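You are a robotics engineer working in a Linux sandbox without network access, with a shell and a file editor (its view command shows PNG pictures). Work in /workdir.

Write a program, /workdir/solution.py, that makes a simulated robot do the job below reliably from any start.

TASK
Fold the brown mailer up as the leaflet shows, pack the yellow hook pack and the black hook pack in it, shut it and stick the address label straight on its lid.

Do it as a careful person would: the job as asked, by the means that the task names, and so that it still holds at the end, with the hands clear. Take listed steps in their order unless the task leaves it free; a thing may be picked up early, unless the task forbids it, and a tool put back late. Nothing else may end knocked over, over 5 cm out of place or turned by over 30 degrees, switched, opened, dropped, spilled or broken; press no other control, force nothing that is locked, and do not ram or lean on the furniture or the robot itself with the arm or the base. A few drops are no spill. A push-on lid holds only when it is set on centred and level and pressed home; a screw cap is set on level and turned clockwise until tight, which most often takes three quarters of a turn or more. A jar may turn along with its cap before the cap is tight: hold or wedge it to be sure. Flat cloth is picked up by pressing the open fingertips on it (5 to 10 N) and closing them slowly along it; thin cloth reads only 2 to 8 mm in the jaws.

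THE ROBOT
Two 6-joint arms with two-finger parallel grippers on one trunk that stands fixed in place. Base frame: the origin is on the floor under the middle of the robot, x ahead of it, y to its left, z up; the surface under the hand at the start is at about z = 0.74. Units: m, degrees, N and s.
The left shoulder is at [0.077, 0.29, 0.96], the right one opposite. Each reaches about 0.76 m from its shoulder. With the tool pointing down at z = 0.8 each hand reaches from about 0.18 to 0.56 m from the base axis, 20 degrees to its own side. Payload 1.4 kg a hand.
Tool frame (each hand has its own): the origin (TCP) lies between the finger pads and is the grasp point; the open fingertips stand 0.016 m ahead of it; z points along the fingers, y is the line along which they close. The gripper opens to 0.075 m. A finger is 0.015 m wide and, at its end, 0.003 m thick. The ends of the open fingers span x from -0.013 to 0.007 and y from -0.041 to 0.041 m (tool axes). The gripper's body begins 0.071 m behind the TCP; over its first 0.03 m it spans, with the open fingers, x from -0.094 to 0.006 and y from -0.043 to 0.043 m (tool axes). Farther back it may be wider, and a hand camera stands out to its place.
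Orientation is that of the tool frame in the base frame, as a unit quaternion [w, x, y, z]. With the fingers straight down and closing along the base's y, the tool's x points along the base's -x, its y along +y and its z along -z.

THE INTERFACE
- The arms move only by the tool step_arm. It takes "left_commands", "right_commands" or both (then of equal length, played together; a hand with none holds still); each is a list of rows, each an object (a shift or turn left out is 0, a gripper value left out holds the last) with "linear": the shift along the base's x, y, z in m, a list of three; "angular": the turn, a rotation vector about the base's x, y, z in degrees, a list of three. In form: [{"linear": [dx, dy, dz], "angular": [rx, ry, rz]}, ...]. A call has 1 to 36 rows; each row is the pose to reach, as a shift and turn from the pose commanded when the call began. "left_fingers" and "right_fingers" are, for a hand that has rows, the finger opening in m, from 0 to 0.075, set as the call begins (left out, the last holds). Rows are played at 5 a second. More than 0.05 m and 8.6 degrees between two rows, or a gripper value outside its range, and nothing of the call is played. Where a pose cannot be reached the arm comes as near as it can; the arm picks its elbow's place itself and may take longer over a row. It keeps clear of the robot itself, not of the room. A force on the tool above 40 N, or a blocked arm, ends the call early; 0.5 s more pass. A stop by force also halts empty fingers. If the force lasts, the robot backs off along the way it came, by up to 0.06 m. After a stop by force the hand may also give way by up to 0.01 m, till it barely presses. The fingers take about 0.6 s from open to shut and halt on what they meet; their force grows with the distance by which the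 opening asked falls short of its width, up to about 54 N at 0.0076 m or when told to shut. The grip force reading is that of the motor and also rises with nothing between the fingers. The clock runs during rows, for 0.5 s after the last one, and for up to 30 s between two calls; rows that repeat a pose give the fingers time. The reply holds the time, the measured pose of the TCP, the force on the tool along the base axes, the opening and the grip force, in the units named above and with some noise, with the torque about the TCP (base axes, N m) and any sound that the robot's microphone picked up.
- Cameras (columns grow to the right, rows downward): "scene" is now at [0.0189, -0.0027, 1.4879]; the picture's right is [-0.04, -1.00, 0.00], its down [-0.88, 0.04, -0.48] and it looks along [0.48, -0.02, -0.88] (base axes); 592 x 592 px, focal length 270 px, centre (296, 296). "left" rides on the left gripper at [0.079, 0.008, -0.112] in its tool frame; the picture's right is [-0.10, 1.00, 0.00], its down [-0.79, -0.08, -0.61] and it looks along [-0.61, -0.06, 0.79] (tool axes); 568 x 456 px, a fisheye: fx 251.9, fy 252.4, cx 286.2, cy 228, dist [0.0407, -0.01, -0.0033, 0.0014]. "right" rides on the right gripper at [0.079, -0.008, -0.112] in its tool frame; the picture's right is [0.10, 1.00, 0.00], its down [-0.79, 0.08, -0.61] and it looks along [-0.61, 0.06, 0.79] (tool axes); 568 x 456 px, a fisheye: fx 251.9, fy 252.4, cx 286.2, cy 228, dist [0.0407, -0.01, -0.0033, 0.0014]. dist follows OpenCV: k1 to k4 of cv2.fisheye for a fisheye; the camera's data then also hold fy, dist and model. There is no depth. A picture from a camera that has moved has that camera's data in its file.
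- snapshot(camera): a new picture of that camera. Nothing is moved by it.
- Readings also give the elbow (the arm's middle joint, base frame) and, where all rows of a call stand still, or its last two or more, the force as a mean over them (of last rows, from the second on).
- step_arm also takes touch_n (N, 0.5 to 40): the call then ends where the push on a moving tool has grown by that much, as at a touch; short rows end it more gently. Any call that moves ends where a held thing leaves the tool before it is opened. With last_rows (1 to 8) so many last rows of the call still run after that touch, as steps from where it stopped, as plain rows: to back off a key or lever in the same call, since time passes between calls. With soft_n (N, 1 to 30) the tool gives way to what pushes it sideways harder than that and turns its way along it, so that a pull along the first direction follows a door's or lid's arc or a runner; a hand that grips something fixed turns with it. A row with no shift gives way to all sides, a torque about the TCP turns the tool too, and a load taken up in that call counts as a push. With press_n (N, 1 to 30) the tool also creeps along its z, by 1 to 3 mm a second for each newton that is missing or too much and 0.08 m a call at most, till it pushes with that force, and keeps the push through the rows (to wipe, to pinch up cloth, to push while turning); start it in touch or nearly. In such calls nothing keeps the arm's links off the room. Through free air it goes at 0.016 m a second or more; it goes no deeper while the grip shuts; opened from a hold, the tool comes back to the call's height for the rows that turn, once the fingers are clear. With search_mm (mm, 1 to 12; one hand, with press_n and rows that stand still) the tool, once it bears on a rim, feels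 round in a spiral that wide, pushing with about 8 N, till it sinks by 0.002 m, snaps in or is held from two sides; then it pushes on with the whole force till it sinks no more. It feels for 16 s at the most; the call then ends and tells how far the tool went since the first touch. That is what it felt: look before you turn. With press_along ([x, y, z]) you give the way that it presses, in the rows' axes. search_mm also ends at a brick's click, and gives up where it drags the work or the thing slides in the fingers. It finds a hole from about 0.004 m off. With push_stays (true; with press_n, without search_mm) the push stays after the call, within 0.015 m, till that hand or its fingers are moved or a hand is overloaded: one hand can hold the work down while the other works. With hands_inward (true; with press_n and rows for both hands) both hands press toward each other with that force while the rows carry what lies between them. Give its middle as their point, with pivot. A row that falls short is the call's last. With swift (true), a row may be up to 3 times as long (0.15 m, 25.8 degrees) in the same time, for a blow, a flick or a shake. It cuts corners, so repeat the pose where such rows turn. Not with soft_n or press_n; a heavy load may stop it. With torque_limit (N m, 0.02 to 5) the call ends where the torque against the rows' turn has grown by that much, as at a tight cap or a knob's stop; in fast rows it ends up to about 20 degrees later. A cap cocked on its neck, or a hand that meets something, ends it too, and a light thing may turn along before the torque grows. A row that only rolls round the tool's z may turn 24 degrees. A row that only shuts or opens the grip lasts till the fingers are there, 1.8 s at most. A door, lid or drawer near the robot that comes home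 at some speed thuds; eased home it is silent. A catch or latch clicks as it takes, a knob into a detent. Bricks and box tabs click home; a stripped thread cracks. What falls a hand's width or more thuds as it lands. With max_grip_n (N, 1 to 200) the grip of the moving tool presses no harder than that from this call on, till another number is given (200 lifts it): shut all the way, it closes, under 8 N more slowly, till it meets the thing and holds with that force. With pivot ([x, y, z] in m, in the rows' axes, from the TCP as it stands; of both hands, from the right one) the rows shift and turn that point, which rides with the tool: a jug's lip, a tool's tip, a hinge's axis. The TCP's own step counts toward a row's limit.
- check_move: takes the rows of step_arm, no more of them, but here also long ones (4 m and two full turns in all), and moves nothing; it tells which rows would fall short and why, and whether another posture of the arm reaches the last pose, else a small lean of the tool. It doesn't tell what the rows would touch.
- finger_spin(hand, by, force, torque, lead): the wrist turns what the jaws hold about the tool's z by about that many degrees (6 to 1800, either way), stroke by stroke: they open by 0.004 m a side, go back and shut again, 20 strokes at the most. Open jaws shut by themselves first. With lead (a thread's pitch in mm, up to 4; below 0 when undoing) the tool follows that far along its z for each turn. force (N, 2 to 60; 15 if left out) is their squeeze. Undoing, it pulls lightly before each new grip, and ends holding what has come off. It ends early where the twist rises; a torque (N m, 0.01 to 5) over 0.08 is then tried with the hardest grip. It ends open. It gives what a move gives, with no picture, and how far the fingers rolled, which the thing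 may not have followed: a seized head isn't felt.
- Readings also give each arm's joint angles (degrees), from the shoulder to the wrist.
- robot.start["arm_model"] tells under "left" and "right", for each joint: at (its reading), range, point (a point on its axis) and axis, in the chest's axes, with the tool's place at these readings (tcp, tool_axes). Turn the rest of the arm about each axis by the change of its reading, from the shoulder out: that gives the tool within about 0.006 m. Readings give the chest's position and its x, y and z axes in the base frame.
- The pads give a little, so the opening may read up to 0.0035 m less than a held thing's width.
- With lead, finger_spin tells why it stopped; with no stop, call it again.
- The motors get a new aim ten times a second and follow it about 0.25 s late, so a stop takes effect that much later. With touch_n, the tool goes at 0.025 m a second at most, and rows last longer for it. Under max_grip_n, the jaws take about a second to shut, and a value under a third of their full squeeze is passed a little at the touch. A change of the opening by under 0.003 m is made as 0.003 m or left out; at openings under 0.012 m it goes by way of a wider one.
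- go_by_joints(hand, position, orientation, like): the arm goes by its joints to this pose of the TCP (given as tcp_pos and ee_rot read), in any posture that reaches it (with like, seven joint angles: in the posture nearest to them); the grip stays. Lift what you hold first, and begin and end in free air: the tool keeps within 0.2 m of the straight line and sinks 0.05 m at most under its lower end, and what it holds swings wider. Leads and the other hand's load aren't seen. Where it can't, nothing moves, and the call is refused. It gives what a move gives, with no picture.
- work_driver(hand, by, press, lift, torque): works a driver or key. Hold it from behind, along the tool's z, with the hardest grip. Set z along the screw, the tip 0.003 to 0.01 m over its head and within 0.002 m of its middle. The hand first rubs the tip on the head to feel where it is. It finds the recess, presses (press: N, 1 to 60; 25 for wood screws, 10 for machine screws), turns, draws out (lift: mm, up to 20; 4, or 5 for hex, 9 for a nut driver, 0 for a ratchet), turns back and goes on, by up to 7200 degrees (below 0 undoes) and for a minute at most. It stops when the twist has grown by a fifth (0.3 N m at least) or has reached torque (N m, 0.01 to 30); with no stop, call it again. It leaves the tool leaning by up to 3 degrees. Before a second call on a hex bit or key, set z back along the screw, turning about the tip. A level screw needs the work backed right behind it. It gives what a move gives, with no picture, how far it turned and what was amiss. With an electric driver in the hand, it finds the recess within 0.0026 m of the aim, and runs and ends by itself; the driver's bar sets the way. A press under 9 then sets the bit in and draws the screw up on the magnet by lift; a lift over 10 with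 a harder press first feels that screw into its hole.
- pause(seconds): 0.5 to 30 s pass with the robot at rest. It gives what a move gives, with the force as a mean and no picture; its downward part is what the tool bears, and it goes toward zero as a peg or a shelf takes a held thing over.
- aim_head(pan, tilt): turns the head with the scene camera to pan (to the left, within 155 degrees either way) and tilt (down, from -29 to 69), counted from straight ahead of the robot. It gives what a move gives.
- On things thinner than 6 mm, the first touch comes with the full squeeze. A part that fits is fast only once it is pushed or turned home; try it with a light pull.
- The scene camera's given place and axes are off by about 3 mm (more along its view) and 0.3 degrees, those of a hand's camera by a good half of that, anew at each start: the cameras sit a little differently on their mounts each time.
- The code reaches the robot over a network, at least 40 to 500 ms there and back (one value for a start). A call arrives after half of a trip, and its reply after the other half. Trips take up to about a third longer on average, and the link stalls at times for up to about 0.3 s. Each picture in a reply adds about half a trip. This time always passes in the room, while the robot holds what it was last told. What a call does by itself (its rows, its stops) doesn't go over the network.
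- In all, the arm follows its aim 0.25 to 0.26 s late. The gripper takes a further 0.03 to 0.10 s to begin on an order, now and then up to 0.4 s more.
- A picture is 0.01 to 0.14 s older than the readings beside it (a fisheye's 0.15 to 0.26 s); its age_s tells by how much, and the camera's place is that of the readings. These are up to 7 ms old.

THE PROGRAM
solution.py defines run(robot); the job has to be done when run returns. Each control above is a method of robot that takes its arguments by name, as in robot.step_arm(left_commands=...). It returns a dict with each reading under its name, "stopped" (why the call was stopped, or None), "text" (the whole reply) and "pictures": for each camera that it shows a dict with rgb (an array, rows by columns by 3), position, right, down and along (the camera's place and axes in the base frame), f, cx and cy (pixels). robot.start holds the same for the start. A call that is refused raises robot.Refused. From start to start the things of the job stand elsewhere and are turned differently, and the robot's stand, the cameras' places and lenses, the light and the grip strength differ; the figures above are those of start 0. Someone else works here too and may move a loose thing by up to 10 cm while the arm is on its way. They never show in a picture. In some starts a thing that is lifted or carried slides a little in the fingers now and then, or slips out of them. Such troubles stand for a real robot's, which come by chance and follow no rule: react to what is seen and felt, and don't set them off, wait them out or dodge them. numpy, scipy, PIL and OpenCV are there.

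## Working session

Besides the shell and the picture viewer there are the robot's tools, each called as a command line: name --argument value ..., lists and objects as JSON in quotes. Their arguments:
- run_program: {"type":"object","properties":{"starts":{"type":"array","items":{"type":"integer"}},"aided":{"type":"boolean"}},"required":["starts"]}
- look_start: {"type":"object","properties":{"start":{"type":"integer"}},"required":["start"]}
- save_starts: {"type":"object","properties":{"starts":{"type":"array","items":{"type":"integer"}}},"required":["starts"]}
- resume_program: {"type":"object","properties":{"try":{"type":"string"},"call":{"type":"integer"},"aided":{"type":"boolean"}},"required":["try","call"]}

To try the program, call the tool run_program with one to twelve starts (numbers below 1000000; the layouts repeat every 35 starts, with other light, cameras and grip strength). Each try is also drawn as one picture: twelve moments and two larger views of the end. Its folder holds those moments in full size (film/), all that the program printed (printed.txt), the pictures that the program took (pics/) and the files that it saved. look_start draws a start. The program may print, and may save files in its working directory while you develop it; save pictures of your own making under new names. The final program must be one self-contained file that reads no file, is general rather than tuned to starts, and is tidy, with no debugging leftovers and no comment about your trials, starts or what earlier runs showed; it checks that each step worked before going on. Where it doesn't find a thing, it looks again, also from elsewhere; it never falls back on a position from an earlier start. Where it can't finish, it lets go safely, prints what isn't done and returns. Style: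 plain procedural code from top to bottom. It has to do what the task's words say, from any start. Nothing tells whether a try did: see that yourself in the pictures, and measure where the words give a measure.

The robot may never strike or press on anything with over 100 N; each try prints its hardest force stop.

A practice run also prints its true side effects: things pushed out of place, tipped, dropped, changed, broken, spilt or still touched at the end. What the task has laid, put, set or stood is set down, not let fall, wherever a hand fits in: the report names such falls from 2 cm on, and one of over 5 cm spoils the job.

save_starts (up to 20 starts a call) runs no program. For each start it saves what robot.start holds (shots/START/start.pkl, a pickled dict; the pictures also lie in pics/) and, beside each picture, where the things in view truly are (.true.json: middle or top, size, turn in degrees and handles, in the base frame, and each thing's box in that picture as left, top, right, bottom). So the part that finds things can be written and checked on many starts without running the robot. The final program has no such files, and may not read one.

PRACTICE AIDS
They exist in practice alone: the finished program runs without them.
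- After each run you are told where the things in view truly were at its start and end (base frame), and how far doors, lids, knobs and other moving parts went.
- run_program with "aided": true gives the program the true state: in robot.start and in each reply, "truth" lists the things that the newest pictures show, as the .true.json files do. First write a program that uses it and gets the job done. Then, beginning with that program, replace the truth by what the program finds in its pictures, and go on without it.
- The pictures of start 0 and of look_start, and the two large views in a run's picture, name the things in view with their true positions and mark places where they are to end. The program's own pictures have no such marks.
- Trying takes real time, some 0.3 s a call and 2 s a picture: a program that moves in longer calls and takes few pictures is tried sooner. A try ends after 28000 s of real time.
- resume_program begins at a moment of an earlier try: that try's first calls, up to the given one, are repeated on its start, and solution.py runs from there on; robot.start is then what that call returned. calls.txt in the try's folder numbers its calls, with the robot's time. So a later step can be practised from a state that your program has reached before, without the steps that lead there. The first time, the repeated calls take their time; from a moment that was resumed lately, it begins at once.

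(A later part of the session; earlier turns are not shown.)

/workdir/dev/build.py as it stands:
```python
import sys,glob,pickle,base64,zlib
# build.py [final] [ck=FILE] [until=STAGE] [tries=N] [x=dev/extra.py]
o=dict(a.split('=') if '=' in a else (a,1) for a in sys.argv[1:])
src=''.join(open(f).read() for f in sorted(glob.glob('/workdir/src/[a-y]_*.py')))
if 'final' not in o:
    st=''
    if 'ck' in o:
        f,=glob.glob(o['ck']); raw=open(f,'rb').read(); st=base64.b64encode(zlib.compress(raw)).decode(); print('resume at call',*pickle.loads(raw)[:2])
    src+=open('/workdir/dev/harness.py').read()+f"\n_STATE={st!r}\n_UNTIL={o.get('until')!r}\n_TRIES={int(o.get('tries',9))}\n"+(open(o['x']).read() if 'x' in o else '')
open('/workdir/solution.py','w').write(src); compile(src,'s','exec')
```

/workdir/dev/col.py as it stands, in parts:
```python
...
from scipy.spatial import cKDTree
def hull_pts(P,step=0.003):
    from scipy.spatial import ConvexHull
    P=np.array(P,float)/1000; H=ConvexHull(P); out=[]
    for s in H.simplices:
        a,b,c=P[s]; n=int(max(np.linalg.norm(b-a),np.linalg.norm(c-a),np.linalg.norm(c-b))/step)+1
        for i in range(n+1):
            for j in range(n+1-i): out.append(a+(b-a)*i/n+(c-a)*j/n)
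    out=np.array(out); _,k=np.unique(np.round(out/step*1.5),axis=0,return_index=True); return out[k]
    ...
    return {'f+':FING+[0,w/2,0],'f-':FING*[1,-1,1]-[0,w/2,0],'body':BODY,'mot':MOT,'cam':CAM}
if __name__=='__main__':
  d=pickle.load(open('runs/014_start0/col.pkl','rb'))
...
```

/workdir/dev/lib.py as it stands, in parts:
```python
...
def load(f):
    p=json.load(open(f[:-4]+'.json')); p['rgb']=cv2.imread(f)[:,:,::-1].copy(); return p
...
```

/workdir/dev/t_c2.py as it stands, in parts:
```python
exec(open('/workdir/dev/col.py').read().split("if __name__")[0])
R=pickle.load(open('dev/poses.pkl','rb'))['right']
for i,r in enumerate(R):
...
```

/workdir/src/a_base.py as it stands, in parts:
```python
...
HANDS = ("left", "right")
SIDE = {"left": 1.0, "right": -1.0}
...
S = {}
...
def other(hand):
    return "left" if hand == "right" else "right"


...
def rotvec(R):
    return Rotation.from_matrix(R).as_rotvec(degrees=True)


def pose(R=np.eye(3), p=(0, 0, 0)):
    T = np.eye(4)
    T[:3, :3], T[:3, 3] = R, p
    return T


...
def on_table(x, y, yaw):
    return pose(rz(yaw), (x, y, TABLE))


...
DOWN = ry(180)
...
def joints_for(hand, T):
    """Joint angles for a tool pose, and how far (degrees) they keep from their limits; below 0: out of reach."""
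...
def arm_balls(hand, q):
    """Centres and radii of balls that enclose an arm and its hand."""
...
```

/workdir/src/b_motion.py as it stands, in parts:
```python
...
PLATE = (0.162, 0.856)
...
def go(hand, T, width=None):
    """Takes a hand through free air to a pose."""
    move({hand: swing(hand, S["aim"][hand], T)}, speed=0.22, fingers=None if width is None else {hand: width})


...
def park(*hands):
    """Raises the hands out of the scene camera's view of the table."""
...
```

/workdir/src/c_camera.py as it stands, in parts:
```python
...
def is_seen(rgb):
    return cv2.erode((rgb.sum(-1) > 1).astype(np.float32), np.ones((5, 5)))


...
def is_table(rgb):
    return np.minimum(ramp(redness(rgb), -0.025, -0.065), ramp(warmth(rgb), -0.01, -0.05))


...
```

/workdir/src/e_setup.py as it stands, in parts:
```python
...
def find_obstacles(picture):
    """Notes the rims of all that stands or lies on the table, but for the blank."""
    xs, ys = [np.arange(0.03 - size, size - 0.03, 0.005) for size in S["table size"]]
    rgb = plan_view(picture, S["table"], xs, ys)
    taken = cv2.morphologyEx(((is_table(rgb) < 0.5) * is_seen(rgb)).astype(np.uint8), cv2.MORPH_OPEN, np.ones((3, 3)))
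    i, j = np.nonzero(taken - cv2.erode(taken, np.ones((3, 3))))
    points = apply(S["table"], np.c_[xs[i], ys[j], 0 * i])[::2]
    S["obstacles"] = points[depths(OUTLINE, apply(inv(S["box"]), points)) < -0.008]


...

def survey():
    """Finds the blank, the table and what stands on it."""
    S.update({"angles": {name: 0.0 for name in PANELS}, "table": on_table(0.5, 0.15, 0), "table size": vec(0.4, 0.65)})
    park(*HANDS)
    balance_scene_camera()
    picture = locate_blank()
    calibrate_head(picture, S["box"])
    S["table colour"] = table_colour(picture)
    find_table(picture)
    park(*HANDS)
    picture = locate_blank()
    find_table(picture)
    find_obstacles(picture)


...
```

View /workdir/dev/m.png

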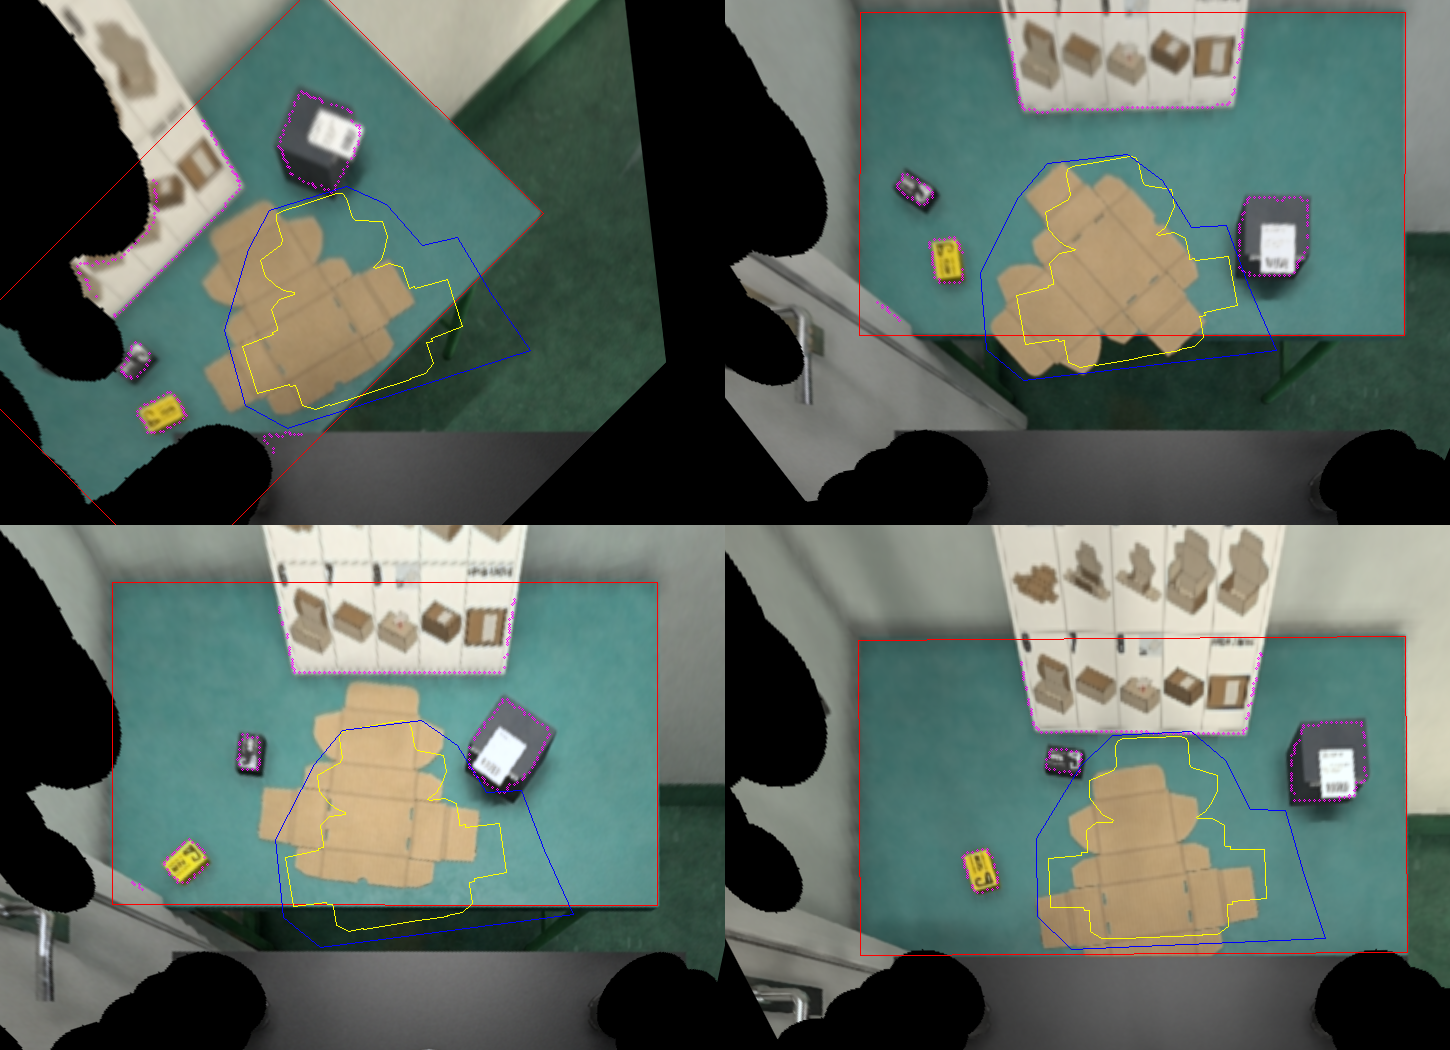

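```bash
cd /workdir; python3 - <<'E'
def sub(f,a,b,n=1):
    s=open(f).read(); assert s.count(a)>=1,(f,a); open(f,'w').write(s.replace(a,b) if n==0 else s.replace(a,b,n))
sub('src/e_setup.py','''    taken = cv2.morphologyEx(((is_table(rgb) < 0.5) * is_seen(rgb)).astype(np.uint8), cv2.MORPH_OPEN, np.ones((3, 3)))''',
'''    free = (is_table(rgb) > 0.9) & (rgb.sum(-1) > 0.5 * S["table colour"].sum())
    taken = cv2.morphologyEx((~free * is_seen(rgb)).astype(np.uint8), cv2.MORPH_OPEN, np.ones((3, 3)))''')
sub('src/e_setup.py','''points)) < -0.008]''','''points)) < -0.012]''')
E
python3 dev/t_tab.py; python3 dev/build.py tries=2
```

```text
4 T [48.1 36.1] 45 [32.4 52.3] 0.4s y:-4,4,-1 b:-4,4,-3 L:-8,4,-1 l(370,151,18)3.4 r(383,210,25)6.6 P(369,151,18)3.4
19 T [70.2  3.5] -0 [32.2 54.5] 0.4s y:2,3,-1 b:2,2,3 L:1,4,0 l(473,53,-2)14.4 r(450,50,10)6.6 P(445,103,7)7.9
24 T [61.3  8. ] -0 [32.2 54.5] 0.3s y:8,-1,-0 b:9,-2,-2 L:7,-3,0 l(407,93,7)3.1 r(369,70,10)0.6 P(353,53,5)1.4
31 T [50.8  3.4] 0 [31.6 54.8] 0.4s y:-1,1,0 b:-1,1,-0 L:0,2,-1 l(343,-22,3)1.5 r(343,-22,3)1.5 P(343,-24,2)1.5
```

run_program --starts '[0,2,8,24,31,19]' --aided true

```text
start 0: the program ran to its end; ended at 241 s after 104 calls; force stops 0; side effects: none; picture: runs/063_start0/film.png
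truly, at the start (base frame, m): brown mailer middle [0.391, 0.018, 0.741], turned -100.0 degrees; hook pack middle [0.32, 0.259, 0.749], turned -74.0 degrees; brown mailer inside top [0.395, 0.017, 0.743], turned -100.0 degrees; hook pack middle [0.467, 0.33, 0.749], turned 12.0 degrees; address label middle [0.5, -0.372, 0.815], turned -109.0 degrees; brown mailer right front ear middle [0.287, -0.075, 0.741], turned to -0.0 degrees (shut 90.0, open 0.0); brown mailer right outer wall middle [0.37, -0.099, 0.741], turned to -0.0 degrees (shut 90.0, open 0.0); brown mailer right wall top middle [0.364, -0.133, 0.741], turned to 0.0 degrees (shut 90.0, open 0.0); brown mailer right inner wall middle [0.358, -0.165, 0.741], turned to 0.0 degrees (shut 90.0, open 0.0); brown mailer front wall middle [0.306, 0.033, 0.741], turned to 0.0 degrees (shut 90.0, open 0.0); brown mailer right back ear middle [0.456, -0.106, 0.741], turned to 0.0 degrees (shut 90.0, open 0.0); brown mailer left front ear middle [0.327, 0.141, 0.741], turned to -0.0 degrees (shut 90.0, open 0.0); brown mailer back wall middle [0.477, 0.002, 0.741], turned to -0.0 degrees (shut 90.0, open 0.0); brown mailer left outer wall middle [0.413, 0.135, 0.741], turned to -0.0 degrees (shut 90.0, open 0.0); brown mailer left wall top middle [0.419, 0.168, 0.741], turned to 0.0 degrees (shut 90.0, open 0.0); brown mailer left inner wall middle [0.425, 0.201, 0.741], turned to 0.0 degrees (shut 90.0, open 0.0)
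truly, at the end (base frame, m): brown mailer middle [0.376, -0.001, 0.742], turned -90.0 degrees; hook pack middle [0.32, 0.259, 0.749], turned -74.0 degrees; brown mailer inside top [0.38, -0.001, 0.743], turned -90.0 degrees; hook pack middle [0.467, 0.33, 0.749], turned 12.0 degrees; address label middle [0.5, -0.372, 0.815], turned -109.0 degrees; brown mailer right front ear middle [0.309, -0.108, 0.771], turned to 24.8 degrees (shut 90.0, open 0.0); brown mailer front wall middle [0.301, 0.0, 0.765], turned to 51.0 degrees (shut 90.0, open 0.0); brown mailer right outer wall middle [0.376, -0.12, 0.742], turned to 0.0 degrees (shut 90.0, open 0.0); brown mailer right wall top middle [0.376, -0.153, 0.742], turned to 0.0 degrees (shut 90.0, open 0.0); brown mailer right inner wall middle [0.376, -0.187, 0.742], turned to -0.0 degrees (shut 90.0, open 0.0); brown mailer left front ear middle [0.302, 0.11, 0.764], turned to 0.0 degrees (shut 90.0, open 0.0); brown mailer right back ear middle [0.462, -0.111, 0.742], turned to 0.0 degrees (shut 90.0, open 0.0); brown mailer back wall middle [0.463, -0.001, 0.741], turned to -0.0 degrees (shut 90.0, open 0.0); brown mailer left outer wall middle [0.377, 0.118, 0.742], turned to 0.0 degrees (shut 90.0, open 0.0); brown mailer left wall top middle [0.377, 0.152, 0.742], turned to -0.0 degrees (shut 90.0, open 0.0); brown mailer left back ear middle [0.462, 0.109, 0.742], turned to 0.0 degrees (shut 90.0, open 0.0)
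truly, parts that move: brown mailer right front ear turns from 90 (shut) to 0 (open) degrees: -0 at the start, -0 to 48.3 on the way, 24.8 at the end; brown mailer right outer wall turns from 90 (shut) to 0 (open) degrees: -0 at the start, -0 to -0 on the way, 0 at the end; brown mailer right wall top turns from 90 (shut) to 0 (open) degrees: 0 at the start, 0 to 0 on the way, 0 at the end; brown mailer right inner wall turns from 90 (shut) to 0 (open) degrees: 0 at the start, 0 to 0 on the way, -0 at the end; brown mailer front wall turns from 90 (shut) to 0 (open) degrees: 0 at the start, 0 to 95.5 on the way, 51 at the end; brown mailer right back ear turns from 90 (shut) to 0 (open) degrees: 0 at the start, 0 to 0 on the way, 0 at the end; brown mailer left front ear turns from 90 (shut) to 0 (open) degrees: -0 at the start, -0 to -0 on the way, 0 at the end; brown mailer back wall turns from 90 (shut) to 0 (open) degrees: -0 at the start, -0 to -0 on the way, -0 at the end
[92] fold_back_wall F=51 rfe=25
Trying again: the right hand did not catch the card.
[103] fold_back_wall F=51 rfe=25
Failed("a move was cut short: stopped in row 17 (right hand): the arm was blocked (arm near the robot's body); the commanded pose is now the measured one")
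calls 104 t=240 F=51 rfe=25

start 2: the program ran to its end; ended at 221 s after 94 calls; force stops 0; side effects: none; picture: runs/063_start2/film.png
truly, at the start (base frame, m): brown mailer middle [0.365, 0.083, 0.741], turned -81.0 degrees; hook pack middle [0.601, 0.335, 0.749], turned 17.0 degrees; brown mailer inside top [0.369, 0.084, 0.743], turned -81.0 degrees; hook pack middle [0.483, 0.345, 0.749], turned -138.0 degrees; address label middle [0.52, -0.214, 0.815], turned -106.0 degrees; brown mailer right front ear middle [0.297, -0.039, 0.741], turned to -0.0 degrees (shut 90.0, open 0.0); brown mailer left inner wall middle [0.336, 0.267, 0.741], turned to 0.0 degrees (shut 90.0, open 0.0); brown mailer left wall top middle [0.341, 0.234, 0.741], turned to 0.0 degrees (shut 90.0, open 0.0); brown mailer front wall middle [0.279, 0.07, 0.741], turned to 0.0 degrees (shut 90.0, open 0.0); brown mailer right outer wall middle [0.383, -0.034, 0.741], turned to -0.0 degrees (shut 90.0, open 0.0); brown mailer left outer wall middle [0.347, 0.201, 0.741], turned to -0.0 degrees (shut 90.0, open 0.0); brown mailer right wall top middle [0.388, -0.068, 0.741], turned to 0.0 degrees (shut 90.0, open 0.0); brown mailer right inner wall middle [0.393, -0.101, 0.741], turned to 0.0 degrees (shut 90.0, open 0.0); brown mailer left back ear middle [0.433, 0.205, 0.741], turned to 0.0 degrees (shut 90.0, open 0.0); brown mailer left front ear middle [0.263, 0.179, 0.741], turned to -0.0 degrees (shut 90.0, open 0.0); brown mailer right back ear middle [0.466, -0.012, 0.741], turned to 0.0 degrees (shut 90.0, open 0.0)
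truly, at the end (base frame, m): brown mailer middle [0.379, 0.015, 0.742], turned -80.0 degrees; hook pack middle [0.601, 0.335, 0.749], turned 17.0 degrees; brown mailer inside top [0.383, 0.015, 0.743], turned -80.0 degrees; hook pack middle [0.483, 0.345, 0.749], turned -138.0 degrees; address label middle [0.52, -0.214, 0.815], turned -106.0 degrees; brown mailer right front ear middle [0.332, -0.104, 0.771], turned to 23.9 degrees (shut 90.0, open 0.0); brown mailer front wall middle [0.304, 0.001, 0.765], turned to 51.2 degrees (shut 90.0, open 0.0); brown mailer right outer wall middle [0.4, -0.103, 0.742], turned to 0.0 degrees (shut 90.0, open 0.0); brown mailer right wall top middle [0.406, -0.136, 0.742], turned to 0.0 degrees (shut 90.0, open 0.0); brown mailer left front ear middle [0.286, 0.109, 0.765], turned to 1.2 degrees (shut 90.0, open 0.0); brown mailer right inner wall middle [0.412, -0.169, 0.742], turned to -0.0 degrees (shut 90.0, open 0.0); brown mailer right back ear middle [0.483, -0.078, 0.742], turned to 0.0 degrees (shut 90.0, open 0.0); brown mailer left outer wall middle [0.357, 0.132, 0.742], turned to 0.6 degrees (shut 90.0, open 0.0); brown mailer back wall middle [0.464, 0.03, 0.742], turned to -0.0 degrees (shut 90.0, open 0.0); brown mailer left wall top middle [0.351, 0.165, 0.742], turned to -0.0 degrees (shut 90.0, open 0.0); brown mailer left back ear middle [0.443, 0.138, 0.742], turned to 1.3 degrees (shut 90.0, open 0.0)
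truly, parts that move: brown mailer right front ear turns from 90 (shut) to 0 (open) degrees: -0 at the start, -0 to 47.7 on the way, 23.9 at the end; brown mailer left inner wall turns from 90 (shut) to 0 (open) degrees: 0 at the start, 0 to 0 on the way, -0 at the end; brown mailer left wall top turns from 90 (shut) to 0 (open) degrees: 0 at the start, 0 to 0 on the way, -0 at the end; brown mailer front wall turns from 90 (shut) to 0 (open) degrees: 0 at the start, 0 to 95.7 on the way, 51.2 at the end; brown mailer right outer wall turns from 90 (shut) to 0 (open) degrees: -0 at the start, -0 to -0 on the way, 0 at the end; brown mailer left outer wall turns from 90 (shut) to 0 (open) degrees: -0 at the start, -0 to 4 on the way, 0.6 at the end; brown mailer right wall top turns from 90 (shut) to 0 (open) degrees: 0 at the start, 0 to 0 on the way, 0 at the end; brown mailer right inner wall turns from 90 (shut) to 0 (open) degrees: 0 at the start, 0 to 0 on the way, -0 at the end
[82] fold_back_wall F=51 lfe=1 rfe=24 lbe=1
Trying again: the right hand did not catch the card.
[93] fold_back_wall F=51 lfe=1 rfe=24 lbe=1
Failed("a move was cut short: stopped in row 17 (right hand): the arm was blocked (arm near the robot's body); the commanded pose is now the measured one")
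calls 94 t=221 F=51 lfe=1 rfe=24 lbe=1

start 8: the program ran to its end; ended at 367 s after 139 calls; force stops 0; side effects: none; picture: runs/063_start8/film.png
truly, at the start (base frame, m): brown mailer middle [0.413, 0.07, 0.741], turned -105.0 degrees; hook pack middle [0.641, 0.34, 0.749], turned 74.0 degrees; brown mailer inside top [0.417, 0.069, 0.743], turned -105.0 degrees; hook pack middle [0.439, 0.402, 0.749], turned -108.0 degrees; address label middle [0.528, -0.227, 0.815], turned -123.0 degrees; brown mailer left front ear middle [0.358, 0.198, 0.741], turned to -0.0 degrees (shut 90.0, open 0.0); brown mailer left outer wall middle [0.443, 0.185, 0.741], turned to -0.0 degrees (shut 90.0, open 0.0); brown mailer front wall middle [0.329, 0.091, 0.741], turned to 0.0 degrees (shut 90.0, open 0.0); brown mailer left wall top middle [0.451, 0.218, 0.741], turned to 0.0 degrees (shut 90.0, open 0.0); brown mailer left inner wall middle [0.46, 0.25, 0.741], turned to 0.0 degrees (shut 90.0, open 0.0); brown mailer left back ear middle [0.523, 0.155, 0.741], turned to 0.0 degrees (shut 90.0, open 0.0); brown mailer right front ear middle [0.302, -0.015, 0.741], turned to -0.0 degrees (shut 90.0, open 0.0); brown mailer back wall middle [0.497, 0.048, 0.741], turned to -0.0 degrees (shut 90.0, open 0.0); brown mailer right outer wall middle [0.383, -0.046, 0.741], turned to -0.0 degrees (shut 90.0, open 0.0); brown mailer left lid wing middle [0.605, 0.122, 0.741], turned to 0.0 degrees (shut 90.0, open 0.0); brown mailer right wall top middle [0.374, -0.078, 0.741], turned to 0.0 degrees (shut 90.0, open 0.0)
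truly, at the end (base frame, m): brown mailer middle [0.366, 0.037, 0.741], turned -78.0 degrees; hook pack middle [0.641, 0.34, 0.749], turned 74.0 degrees; brown mailer inside top [0.37, 0.037, 0.743], turned -78.0 degrees; hook pack middle [0.439, 0.402, 0.749], turned -108.0 degrees; address label middle [0.502, -0.212, 0.813], turned -143.0 degrees; brown mailer right inner wall middle [0.406, -0.145, 0.743], turned to 1.2 degrees (shut 90.0, open 0.0); brown mailer left lid wing middle [0.409, 0.133, 0.86], turned to 67.5 degrees (shut 90.0, open 0.0); brown mailer left inner wall middle [0.327, 0.219, 0.742], turned to 0.2 degrees (shut 90.0, open 0.0); brown mailer right lid wing middle [0.468, -0.043, 0.855], turned to 0.1 degrees (shut 90.0, open 0.0); brown mailer right wall top middle [0.399, -0.113, 0.742], turned to 1.2 degrees (shut 90.0, open 0.0); brown mailer left wall top middle [0.334, 0.186, 0.742], turned to 0.3 degrees (shut 90.0, open 0.0); brown mailer left back ear middle [0.408, 0.158, 0.769], turned to -8.3 degrees (shut 90.0, open 0.0); brown mailer left outer wall middle [0.341, 0.153, 0.742], turned to 0.0 degrees (shut 90.0, open 0.0); brown mailer right outer wall middle [0.391, -0.08, 0.741], turned to -0.0 degrees (shut 90.0, open 0.0); brown mailer right back ear middle [0.454, -0.057, 0.769], turned to -8.3 degrees (shut 90.0, open 0.0); brown mailer right front ear middle [0.318, -0.085, 0.767], turned to 20.3 degrees (shut 90.0, open 0.0)
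truly, parts that move: brown mailer left front ear turns from 90 (shut) to 0 (open) degrees: -0 at the start, -0 to -0 on the way, 0 at the end; brown mailer left outer wall turns from 90 (shut) to 0 (open) degrees: -0 at the start, -0.1 to 1 on the way, 0 at the end; brown mailer front wall turns from 90 (shut) to 0 (open) degrees: 0 at the start, 0 to 95.4 on the way, 40 at the end; brown mailer left wall top turns from 90 (shut) to 0 (open) degrees: 0 at the start, 0 to 0.4 on the way, 0.3 at the end; brown mailer left inner wall turns from 90 (shut) to 0 (open) degrees: 0 at the start, 0 to 0.2 on the way, 0.2 at the end; brown mailer left back ear turns from 90 (shut) to 0 (open) degrees: 0 at the start, -21.3 to 0.3 on the way, -8.3 at the end; brown mailer right front ear turns from 90 (shut) to 0 (open) degrees: -0 at the start, -0 to 48.7 on the way, 20.3 at the end; brown mailer back wall turns from 90 (shut) to 0 (open) degrees: -0 at the start, -0.2 to 91.4 on the way, 78 at the end
[114] fold_back_wall B=90 rfe=20 lbe=-1 rbe=-1 rt=1 ri=1 lw=12
Trying again: a move was cut short: stopped in row 13 (left hand): the held thing left the tool; the commanded pose is now the measured one.
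[138] fold_back_wall rfe=20 lbe=-8 rbe=-8 rt=1 ri=1 lw=68
Failed('the back wall did not stay up')
calls 139 t=365 rfe=20 lbe=-8 rbe=-8 rt=1 ri=1 lw=68

start 24: the program ran to its end; ended at 296 s after 91 calls; force stops 0; side effects: none; picture: runs/063_start24/film.png
truly, at the start (base frame, m): brown mailer middle [0.443, 0.115, 0.741], turned -96.0 degrees; hook pack middle [0.363, 0.473, 0.749], turned 132.0 degrees; brown mailer inside top [0.447, 0.115, 0.743], turned -96.0 degrees; hook pack middle [0.577, 0.348, 0.749], turned -6.0 degrees; address label middle [0.526, -0.129, 0.815], turned -125.0 degrees; brown mailer left front ear middle [0.369, 0.234, 0.741], turned to -0.0 degrees (shut 90.0, open 0.0); brown mailer right front ear middle [0.346, 0.015, 0.741], turned to -0.0 degrees (shut 90.0, open 0.0); brown mailer front wall middle [0.357, 0.125, 0.741], turned to 0.0 degrees (shut 90.0, open 0.0); brown mailer left outer wall middle [0.456, 0.234, 0.741], turned to -0.0 degrees (shut 90.0, open 0.0); brown mailer right wall top middle [0.427, -0.037, 0.741], turned to 0.0 degrees (shut 90.0, open 0.0); brown mailer left wall top middle [0.459, 0.267, 0.741], turned to 0.0 degrees (shut 90.0, open 0.0); brown mailer right inner wall middle [0.423, -0.07, 0.741], turned to 0.0 degrees (shut 90.0, open 0.0); brown mailer right outer wall middle [0.43, -0.003, 0.741], turned to -0.0 degrees (shut 90.0, open 0.0); brown mailer left inner wall middle [0.463, 0.3, 0.741], turned to 0.0 degrees (shut 90.0, open 0.0); brown mailer left back ear middle [0.54, 0.216, 0.741], turned to 0.0 degrees (shut 90.0, open 0.0); brown mailer right back ear middle [0.516, -0.003, 0.741], turned to 0.0 degrees (shut 90.0, open 0.0)
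truly, at the end (base frame, m): brown mailer middle [0.366, 0.076, 0.742], turned -85.0 degrees; hook pack middle [0.363, 0.473, 0.749], turned 132.0 degrees; brown mailer inside top [0.37, 0.077, 0.743], turned -85.0 degrees; hook pack middle [0.577, 0.348, 0.749], turned -6.0 degrees; address label middle [0.526, -0.129, 0.815], turned -125.0 degrees; door lever middle [0.139, 0.564, 1.021], turned to -0.0 degrees (shut 0.0, open 40.0)
truly, parts that move: brown mailer left front ear turns from 90 (shut) to 0 (open) degrees: -0 at the start, -0 to -0 on the way, 0 at the end; brown mailer right front ear turns from 90 (shut) to 0 (open) degrees: -0 at the start, -0 to -0 on the way, 0 at the end; brown mailer front wall turns from 90 (shut) to 0 (open) degrees: 0 at the start, 0 to 0 on the way, 0 at the end; brown mailer left outer wall turns from 90 (shut) to 0 (open) degrees: -0 at the start, -0 to -0 on the way, 0 at the end; brown mailer right wall top turns from 90 (shut) to 0 (open) degrees: 0 at the start, 0 to 0 on the way, -0 at the end; brown mailer left wall top turns from 90 (shut) to 0 (open) degrees: 0 at the start, 0 to 0 on the way, -0 at the end; brown mailer right inner wall turns from 90 (shut) to 0 (open) degrees: 0 at the start, 0 to 0 on the way, -0 at the end; brown mailer right outer wall turns from 90 (shut) to 0 (open) degrees: -0 at the start, -0 to 0.1 on the way, 0 at the end
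[52] fold_front_wall 
Trying again: the blank could not be slid to its place.
[90] fold_front_wall 
Failed('the blank could not be slid to its place')
calls 91 t=294

start 31: the program ran to its end; ended at 262 s after 90 calls; force stops 0; side effects: none; picture: runs/063_start31/film.png
truly, at the start (base frame, m): brown mailer middle [0.286, 0.006, 0.741], turned -82.0 degrees; hook pack middle [0.355, 0.332, 0.749], turned 17.0 degrees; brown mailer inside top [0.29, 0.006, 0.743], turned -82.0 degrees; hook pack middle [0.572, 0.168, 0.749], turned 81.0 degrees; address label middle [0.501, -0.338, 0.815], turned -86.0 degrees; brown mailer right outer wall middle [0.303, -0.112, 0.741], turned to -0.0 degrees (shut 90.0, open 0.0); brown mailer right wall top middle [0.308, -0.146, 0.741], turned to 0.0 degrees (shut 90.0, open 0.0); brown mailer right back ear middle [0.386, -0.091, 0.741], turned to 0.0 degrees (shut 90.0, open 0.0); brown mailer left back ear middle [0.355, 0.127, 0.741], turned to 0.0 degrees (shut 90.0, open 0.0); brown mailer left inner wall middle [0.259, 0.19, 0.741], turned to 0.0 degrees (shut 90.0, open 0.0); brown mailer right inner wall middle [0.313, -0.178, 0.741], turned to 0.0 degrees (shut 90.0, open 0.0); brown mailer left wall top middle [0.264, 0.157, 0.741], turned to 0.0 degrees (shut 90.0, open 0.0); brown mailer right front ear middle [0.217, -0.115, 0.741], turned to -0.0 degrees (shut 90.0, open 0.0); brown mailer left outer wall middle [0.269, 0.124, 0.741], turned to -0.0 degrees (shut 90.0, open 0.0); brown mailer back wall middle [0.372, 0.018, 0.741], turned to -0.0 degrees (shut 90.0, open 0.0); brown mailer left lid wing middle [0.443, 0.129, 0.741], turned to 0.0 degrees (shut 90.0, open 0.0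)
truly, at the end (base frame, m): brown mailer middle [0.346, -0.028, 0.741], turned -82.0 degrees; hook pack middle [0.355, 0.332, 0.749], turned 17.0 degrees; brown mailer inside top [0.35, -0.028, 0.743], turned -82.0 degrees; hook pack middle [0.572, 0.168, 0.749], turned 81.0 degrees; address label middle [0.501, -0.338, 0.815], turned -86.0 degrees; door lever middle [0.039, 0.514, 1.021], turned to -0.0 degrees (shut 0.0, open 40.0)
truly, parts that move: brown mailer right outer wall turns from 90 (shut) to 0 (open) degrees: -0 at the start, -0 to -0 on the way, 0 at the end; brown mailer right wall top turns from 90 (shut) to 0 (open) degrees: 0 at the start, 0 to 0 on the way, -0 at the end; brown mailer right back ear turns from 90 (shut) to 0 (open) degrees: 0 at the start, 0 to 0 on the way, 0 at the end; brown mailer left back ear turns from 90 (shut) to 0 (open) degrees: 0 at the start, 0 to 0 on the way, 0 at the end; brown mailer left inner wall turns from 90 (shut) to 0 (open) degrees: 0 at the start, 0 to 0 on the way, 0 at the end; brown mailer right inner wall turns from 90 (shut) to 0 (open) degrees: 0 at the start, 0 to 0 on the way, -0 at the end; brown mailer left wall top turns from 90 (shut) to 0 (open) degrees: 0 at the start, 0 to 0 on the way, 0 at the end; brown mailer right front ear turns from 90 (shut) to 0 (open) degrees: -0 at the start, -0 to -0 on the way, 0 at the end
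[51] fold_front_wall 
Trying again: the blank could not be slid to its place.
[89] fold_front_wall 
Failed('the blank could not be slid to its place')
calls 90 t=261

start 19: the program ran to its end; ended at 174 s after 70 calls; force stops 0; side effects: none; picture: runs/063_start19/film.png
truly, at the start (base frame, m): brown mailer middle [0.53, 0.067, 0.741], turned 42.0 degrees; hook pack middle [0.52, 0.397, 0.749], turned -172.0 degrees; brown mailer inside top [0.528, 0.07, 0.743], turned 42.0 degrees; hook pack middle [0.66, 0.462, 0.749], turned 56.0 degrees; address label middle [0.5, -0.232, 0.815], turned -91.0 degrees; brown mailer tuck flap middle [0.361, 0.257, 0.741], turned to -0.0 degrees (shut 90.0, open 0.0); brown mailer left inner wall middle [0.392, -0.057, 0.741], turned to 0.0 degrees (shut 90.0, open 0.0); brown mailer lid middle [0.415, 0.196, 0.741], turned to -0.0 degrees (shut 90.0, open 0.0); brown mailer left wall top middle [0.416, -0.035, 0.741], turned to 0.0 degrees (shut 90.0, open 0.0); door lever middle [0.239, 0.514, 1.021], turned to -0.0 degrees (shut 0.0, open 40.0); brown mailer left lid wing middle [0.341, 0.13, 0.741], turned to 0.0 degrees (shut 90.0, open 0.0); brown mailer left back ear middle [0.391, 0.058, 0.741], turned to 0.0 degrees (shut 90.0, open 0.0); brown mailer right lid wing middle [0.489, 0.263, 0.741], turned to 0.0 degrees (shut 90.0, open 0.0); brown mailer left outer wall middle [0.442, -0.012, 0.741], turned to -0.0 degrees (shut 90.0, open 0.0); brown mailer back wall middle [0.472, 0.132, 0.741], turned to -0.0 degrees (shut 90.0, open 0.0); brown mailer left front ear middle [0.506, -0.07, 0.741], turned to -0.0 degrees (shut 90.0, open 0.0)
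truly, at the end (base frame, m): brown mailer middle [0.504, 0.021, 0.742], turned -22.0 degrees; hook pack middle [0.52, 0.397, 0.749], turned -172.0 degrees; brown mailer inside top [0.506, 0.024, 0.743], turned -22.0 degrees; hook pack middle [0.66, 0.462, 0.749], turned 56.0 degrees; address label middle [0.5, -0.232, 0.815], turned -91.0 degrees; door lever middle [0.239, 0.514, 1.021], turned to -0.0 degrees (shut 0.0, open 40.0); door middle [-0.05, 0.514, 0.999], turned to 0.0 degrees (shut 0.0, open 100.0)
truly, parts that move: brown mailer tuck flap turns from 90 (shut) to 0 (open) degrees: -0 at the start, -0 to -0 on the way, -0 at the end; brown mailer left inner wall turns from 90 (shut) to 0 (open) degrees: 0 at the start, 0 to 0 on the way, -0 at the end; brown mailer lid turns from 90 (shut) to 0 (open) degrees: -0 at the start, -0 to -0 on the way, 0 at the end; brown mailer left wall top turns from 90 (shut) to 0 (open) degrees: 0 at the start, 0 to 0 on the way, -0 at the end; door lever turns from 0 (shut) to 40 (open) degrees: -0 at the start, -0 to -0 on the way, -0 at the end; brown mailer left lid wing turns from 90 (shut) to 0 (open) degrees: 0 at the start, 0 to 0.1 on the way, 0.1 at the end; brown mailer left back ear turns from 90 (shut) to 0 (open) degrees: 0 at the start, 0 to 0.1 on the way, 0.1 at the end; brown mailer right lid wing turns from 90 (shut) to 0 (open) degrees: 0 at the start, 0 to 0.1 on the way, 0.1 at the end
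[16] fold_front_wall 
Trying again: the right hand's camera did not find the blank.
While clearing the left hand: the left arm cannot reach its pose.
While clearing the left hand: the left arm cannot reach its pose.
While clearing the left hand: the left arm cannot reach its pose.
While clearing the right hand: the right arm cannot reach its pose.
While clearing the right hand: the right arm cannot reach its pose.
While clearing the right hand: the right arm cannot reach its pose.
[69] fold_front_wall 
Failed('the blank could not be slid to its place')
calls 70 t=174
```

```bash
cd /workdir; grep -E "drag|locate" runs/063_start31/log.txt | cut -c1-170 | sed -n 3,16p; echo; grep -E "drag " runs/063_start19/log.txt | cut -c1-170 | head -8; echo;  sed -n '/lift_front_wall/,$p' runs/063_start0/log.txt | cut -c1-175 | head -48
```

```text
6 drag>calibrate_arm L(5,41,114)d(-1,1,-0)F(-1,4,0)w75.0 |  box+2,-1,-0
9 drag>calibrate_arm L(-54,-47,56)d(-1,1,-2)F(1,1,2)w75.0 |  box+2,-1,-0
11 drag>calibrate_arm L(84,-12,55)d(-0,2,-1)F(2,-3,-1)w75.0 |  box+2,-1,-0
13 drag>park L(74,308,440)d(1,-1,-3)F(1,-3,1)w75.0 |  box+2,-1,-0
14 drag>calibrate_arm R(-7,-41,114)d(-1,-1,-0)F(-2,-3,0)w75.0 |  box+2,-1,-0
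17 drag>calibrate_arm R(-38,61,56)d(-0,-0,-1)F(1,1,1)w75.0 |  box+2,-1,-0
19 drag>calibrate_arm R(84,-13,55)d(2,-1,1)F(-1,-3,0)w75.0 |  box+2,-1,-0
21 drag>park R(-20,-327,440)d(3,2,-3)F(0,3,-4)w75.0 |  box+2,-1,-0
22 drag>hop L(34,70,28)d(2,-1,0)F(0,1,3)w0.0 |  box+2,-1,-0
23 drag>hop R(26,-70,28)d(-2,0,0)F(-0,-2,2)w0.0 |  box+2,-1,-0
24 make_ready>drag L(95,29,73)d(1,1,0)F(-1,1,-3)w0.0 R(73,-109,73)d(2,-4,-1)F(-0,-1,-2)w0.0 |  box+53,-39,+1
25 drag>park L(74,308,440)d(2,2,-2)F(1,-3,0)w0.0 R(-20,-327,440)d(-3,0,3)F(1,3,-4)w0.0 |  box+53,-39,+1
26 make_ready>locate_blank PIC scene
27 drag>hop L(41,69,28)d(-0,-2,-0)F(3,0,2)w0.0 |  box+1,-1,+0

39 make_ready>drag L(56,-15,73)d(1,-0,-3)F(4,2,-1)w0.0 R(-11,108,73)d(-1,0,-2)F(-0,-2,-4)w0.0 |  box-22,+32,-19
47 make_ready>drag L(84,-20,73)d(0,2,-3)F(-0,-2,-3)w0.0 R(-13,80,73)d(0,1,-2)F(-0,-0,-2)w0.0 |  box-8,+6,-9
52 make_ready>drag L(92,-12,73)d(0,1,-4)F(2,2,-2)w0.0 R(-18,74,73)d(-2,1,-2)F(-0,0,-2)w0.0 |  box-5,+6,-9
57 make_ready>drag L(95,-2,73)d(-1,1,-3)F(-1,-3,-4)w0.0 R(-27,67,73)d(-1,-0,-3)F(-1,0,-3)w0.0 |  box-4,+1,-8
62 make_ready>drag L(96,11,73)d(0,3,-4)F(-0,-4,-2)w0.0 R(-34,63,73)d(-1,-1,-2)F(-0,2,-3)w0.0 |  box-4,+4,-10
67 make_ready>drag L(94,22,73)d(-0,0,0)F(-1,0,-2)w0.0 R(-43,52,73)d(-1,-1,-2)F(0,-0,-3)w0.0 |  box-3,+6,-10

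61 lift_front_wall>hold L(-35,20,3)d(-8,-2,2)F(1,-3,21)w0.0 |  box-1,-4,-0
62 flick>hop R(-80,-115,34)d(-1,-0,-0)F(1,0,4)w60.0 |  box-2,-4,-0
63 lift_front_wall>flick R(-80,-115,4)d(-0,-0,2)F(0,0,8)w60.0 |  box-2,-4,-0
64 lift_front_wall>flick L(-35,20,3)d(-7,-3,2)F(2,0,22)w0.0 R(-80,-108,7)d(-3,-2,0)F(-0,-6,3)w60.6 |  box-2,-4,-0
65 lift_front_wall>flick L(-35,20,3)d(-7,-3,2)F(1,1,22)w0.0 R(-80,-108,7)d(-3,-2,-0)F(-1,-7,1)w60.6 |  box-2,-4,-0
66 lift_front_wall>flick L(-35,20,3)d(-8,-3,2)F(1,1,22)w0.0 R(-80,-101,35)d(-2,-1,0)F(-0,-5,-0)w60.3 | rfe=33 box-2,-4,-0
67 lift_front_wall>flick L(-35,20,3)d(-8,-2,2)F(2,-2,22)w0.0 R(-80,-111,41)d(-1,-0,1)F(2,3,-2)w60.0 | rfe=13 box-2,-4,-0
68 fold_front_wall>lift_front_wall L(-35,20,3)d(-8,-2,2)F(1,-2,21)w0.0 R(-85,-137,24)d(1,1,1)F(0,1,2)w29.9 |  box-2,-4,-0
69 fold_front_wall>lift_front_wall L(-35,20,3)d(-8,-2,2)F(2,-2,20)w0.0 R(-85,-117,11)d(1,-2,-1)F(-3,-2,3)w29.9 |  box-2,-4,-0
70 fold_front_wall>lift_front_wall L(-35,20,3)d(-8,-2,2)F(1,-2,21)w0.0 R(-97,-97,28)d(2,-5,-4)F(0,-3,3)w30.2 | rfe=35 box-2,-4,-0
71 fold_front_wall>lift_front_wall L(-35,20,3)d(-8,-2,2)F(1,-1,21)w0.0 R(-97,-102,23)d(1,-1,-2)F(-1,-0,2)w2.0 | rfe=48 box-2,-4,-0
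72 fold_front_wall>lift_front_wall L(-35,20,3)d(-8,-2,2)F(1,-1,22)w0.0 R(-74,-102,44)d(-0,-2,-2)F(-3,2,-2)w2.0 | F=40 box-2,-4,-0
73 fold_front_wall>lift_front_wall L(-35,20,3)d(-8,-2,2)F(1,0,22)w0.0 R(-87,-102,36)d(-1,-0,-1)F(4,-1,-3)w2.0 | F=20 box-2,-4,-0
74 fold_front_wall>lift_front_wall L(-35,20,3)d(-8,-2,2)F(2,-1,21)w0.0 R(-87,-102,36)d(-1,-1,-1)F(2,-0,-3)w20.0 | rfe=38 box-2,-4,-0
75 fold_front_wall>lift_front_wall L(-35,20,3)d(-8,-2,2)F(1,-0,22)w0.0 R(-72,-143,78)d(1,1,0)F(0,2,-2)w20.0 | rfe=25 box-2,-4,-0
76 lift_front_wall>let_go L(-35,20,63)d(-1,1,0)F(-1,-0,-3)w0.0 |  box-2,-5,-0
77 lift_front_wall>step_aside L(-35,20,90)d(-0,2,1)F(-1,-1,-3)w0.0 |  box-2,-5,-0
78 lift_front_wall>step_aside R(-72,-143,90)d(1,0,1)F(1,1,-2)w20.0 |  box-2,-5,-0
79 lift_front_wall>step_aside L(-0,210,130)d(-1,1,2)F(2,-1,0)w0.0 R(-0,-210,130)d(0,-1,1)F(3,-0,-0)w20.0 |  box-2,-5,-0
80 track>track PIC scene
   track 0.98 box-0,-5,+0 front 18/-999 at [376.3   4.2] -0
81 hold>hop L(48,40,28)d(2,1,-3)F(1,-0,3)w0.0 |  box-0,-5,+0
82 raise_front_wall>hold L(48,40,3)d(-4,-4,1)F(2,-2,20)w0.0 |  box-0,-4,+0
83 raise_front_wall>hop R(-106,-25,53)d(-3,-2,-1)F(-0,0,1)w40.0 |  box-0,-4,+0
84 fold_front_wall>raise_front_wall L(48,40,3)d(-3,-6,2)F(5,-2,20)w0.0 R(-57,-25,52)d(-1,-2,-0)F(-6,-3,2)w40.3 | F=70 box-0,-4,+0
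85 fold_front_wall>raise_front_wall L(48,40,3)d(-3,-5,1)F(4,-2,22)w0.0 R(-20,-30,51)d(-13,3,-1)F(-7,-1,3)w40.3 | F=96 box-0,-4,+0
86 fold_front_wall>raise_front_wall L(48,40,3)d(-4,-4,1)F(2,-1,22)w0.0 R(-74,-30,95)d(-0,-1,-1)F(0,-0,-2)w40.0 | F=51 box-0,-4,+0
87 raise_front_wall>let_go L(48,40,93)d(-1,2,-0)F(2,-0,-2)w0.0 |  box-0,-5,+0
88 raise_front_wall>step_aside L(0,210,130)d(-0,0,0)F(3,-2,1)w0.0 R(-0,-210,130)d(-1,1,-2)F(-4,-0,-1)w40.0 |  box-0,-5,+0
89 track>track PIC scene
   track 0.98 box-0,-5,+0 front 48/51 at [376.2   3.8] -0
===== fold_back_wall t=213 F=51 rfe=25
90 pinch>hop R(-109,-57,61)d(-2,-3,18)F(-0,-1,3)w40.0 |  box-0,-5,+0 !! right hand out of reach, approached as far as the arm can: row 17 (row 17: the arm would meet the robot
91 lift_lid>pinch R(-78,-30,25)d(-34,-30,50)F(-1,-2,1)w40.0 |  box-0,-5,+0 !! right hand out of reach, approached as far as the arm can: row 1 (row 1: the arm would meet the r
92 pinch>grip R(-111,-60,75)d(0,-0,-0)F(1,-2,2)w0.0 |  box-0,-5,+0
FAILED Failed('the right hand did not catch the card') F=51 rfe=25
93 clear_hands L(1,210,130)d(-0,0,0)F(2,-2,0)w0.0 |  box-0,-5,+0
94 clear_hands>grip L(1,210,130)d(-0,2,-0)F(0,-1,-0)w20.0 |  box-0,-5,+0
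95 clear_hands L(-12,223,177)d(0,0,1)F(-1,-1,-2)w20.0 |  box-0,-5,+0
96 clear_hands>step_aside L(-0,210,130)d(1,1,-0)F(-4,0,0)w20.0 |  box-0,-5,+0
97 clear_hands R(-111,-60,75)d(0,0,-0)F(1,-2,1)w0.0 |  box-0,-5,+0
98 clear_hands>grip R(-111,-60,75)d(0,0,-0)F(0,-0,1)w20.0 |  box-0,-5,+0
99 clear_hands R(-140,-85,108)d(1,0,2)F(3,1,-2)w20.0 |  box-0,-5,+0
100 clear_hands>step_aside R(0,-210,130)d(0,-1,-1)F(-4,1,-1)w20.0 |  box-0,-5,+0
101 find_mailer>park L(-64,316,440)d(3,-1,-2)F(0,1,-4)w20.0 R(-64,-324,440)d(2,-0,-4)F(-1,2,-4)w20.0 |  box-0,-5,+0
102 track>track PIC scene
   track 0.98 box-1,-5,+0 front 48/-999 back -1/-999 lid 1/-999 at [376.7   3.7] -0
103 pinch>hop R(-110,-57,61)d(1,-10,50)F(-0,-0,1)w40.0 |  box-1,-5,+0 !! right hand out of reach, approached as far as the arm can: row 17 (row 17: the arm would meet the robo
```

```bash
cd /workdir; grep -m1 "would meet" runs/063_start0/log.txt | cut -c100-400; python3 - <<'E'
exec(open('/workdir/dev/col.py').read().split("if __name__")[0].replace('step=0.003','step=0.01'))
R=pickle.load(open('dev/poses.pkl','rb'))['right']; out=[]
for i,r in enumerate(R):
    B=on_table(0.375,0,0); c,rad=arm_balls(r[1],joints_for(r[1],B@r[2])[0])
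    m=(np.maximum(c[10:,0]-PLATE[0],c[10:,2]-PLATE[1])-rad[10:]).min()
    if m<0.03: out.append((i,r[1],np.round(r[2],4).tolist()))
print(len(out))
open('dev/x_body.py','w').write('POSES=%r\n'%out+'''
def survey():
    S['table']=on_table(0.5,0,0); res=[]
    for hand in HANDS:
        go(hand,pose(DOWN,(0.36,SIDE[hand]*0.12,0.95))); S['table']=on_table(0.5,0,0); park(other(hand))
        for i,h,T in POSES:
            if h!=hand: continue
            C=S['command'][hand]; Ts=[on_table(x,0,0)@np.array(T) for x in np.arange(0.43,0.315,-0.005)]
            rows=[{"linear": (T[:3, 3] - C[:3, 3]).tolist(),"angular": rotvec(T[:3, :3] @ C[:3, :3].T).tolist()} for T in Ts]
            res.append((i,h,Ts,S['robot'].check_move(**{hand+'_commands':rows})['text']))
        park(hand)
    _pk.dump(res,open('body.pkl','wb')); raise _Stop
''')
E
python3 dev/build.py x=dev/x_body.py tries=1
```

```text
proached as far as the arm can: row 17 (row 17: the arm would meet the robot's body; short by 0.02 m and 0.0 degrees)
44
```

run_program --starts '[1]'

```text
start 1: the program ran to its end; ended at 13 s after 50 calls; force stops 0; side effects: none; picture: runs/064_start1/film.png
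truly, at the start (base frame, m): brown mailer middle [0.445, 0.027, 0.741], turned -107.0 degrees; hook pack middle [0.612, 0.18, 0.749], turned -153.0 degrees; brown mailer inside top [0.448, 0.026, 0.743], turned -107.0 degrees; hook pack middle [0.561, 0.351, 0.749], turned -29.0 degrees; address label middle [0.652, -0.274, 0.815], turned -115.0 degrees; brown mailer right front ear middle [0.331, -0.054, 0.741], turned to -0.0 degrees (shut 90.0, open 0.0); brown mailer right inner wall middle [0.391, -0.151, 0.741], turned to 0.0 degrees (shut 90.0, open 0.0); brown mailer right wall top middle [0.4, -0.119, 0.741], turned to 0.0 degrees (shut 90.0, open 0.0); brown mailer right outer wall middle [0.41, -0.087, 0.741], turned to -0.0 degrees (shut 90.0, open 0.0); brown mailer left front ear middle [0.394, 0.157, 0.741], turned to -0.0 degrees (shut 90.0, open 0.0); brown mailer front wall middle [0.362, 0.052, 0.741], turned to 0.0 degrees (shut 90.0, open 0.0); brown mailer right back ear middle [0.495, -0.103, 0.741], turned to 0.0 degrees (shut 90.0, open 0.0); brown mailer left outer wall middle [0.479, 0.141, 0.741], turned to -0.0 degrees (shut 90.0, open 0.0); brown mailer left wall top middle [0.489, 0.173, 0.741], turned to 0.0 degrees (shut 90.0, open 0.0); brown mailer left inner wall middle [0.499, 0.205, 0.741], turned to 0.0 degrees (shut 90.0, open 0.0); brown mailer back wall middle [0.528, 0.002, 0.741], turned to -0.0 degrees (shut 90.0, open 0.0)
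truly, at the end (base frame, m): brown mailer middle [0.445, 0.027, 0.741], turned -107.0 degrees; hook pack middle [0.612, 0.18, 0.749], turned -153.0 degrees; brown mailer inside top [0.448, 0.026, 0.743], turned -107.0 degrees; hook pack middle [0.561, 0.351, 0.749], turned -29.0 degrees; address label middle [0.652, -0.274, 0.815], turned -115.0 degrees; door lever middle [0.189, 0.464, 1.021], turned to -0.0 degrees (shut 0.0, open 40.0)
truly, parts that move: brown mailer right front ear turns from 90 (shut) to 0 (open) degrees: -0 at the start, -0 to -0 on the way, -0 at the end; brown mailer right inner wall turns from 90 (shut) to 0 (open) degrees: 0 at the start, 0 to 0 on the way, 0 at the end; brown mailer right wall top turns from 90 (shut) to 0 (open) degrees: 0 at the start, 0 to 0 on the way, 0 at the end; brown mailer right outer wall turns from 90 (shut) to 0 (open) degrees: -0 at the start, -0 to -0 on the way, -0 at the end; brown mailer left front ear turns from 90 (shut) to 0 (open) degrees: -0 at the start, -0 to -0 on the way, -0 at the end; brown mailer front wall turns from 90 (shut) to 0 (open) degrees: 0 at the start, 0 to 0 on the way, 0 at the end; brown mailer right back ear turns from 90 (shut) to 0 (open) degrees: 0 at the start, 0 to 0 on the way, 0 at the end; brown mailer left outer wall turns from 90 (shut) to 0 (open) degrees: -0 at the start, -0 to -0 on the way, -0 at the end
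calls 50 t=13
```

```bash
cd /workdir; python3 - <<'E'
import pickle,re
d=pickle.load(open('runs/064_start1/body.pkl','rb')); print(d[0][3][:500]); print(d[-1][3][:500])
E
```

```text
left hand would fall short: row 20, 21, 22, 23 (row 20: the arm would meet the robot's body; short by 0.007 m and 0.0 degrees; no clear posture reaches the last pose from here; it does with the tool turned by [-12.0, -9.0, -1.0] degrees about the base axes)
every row is in reach
```

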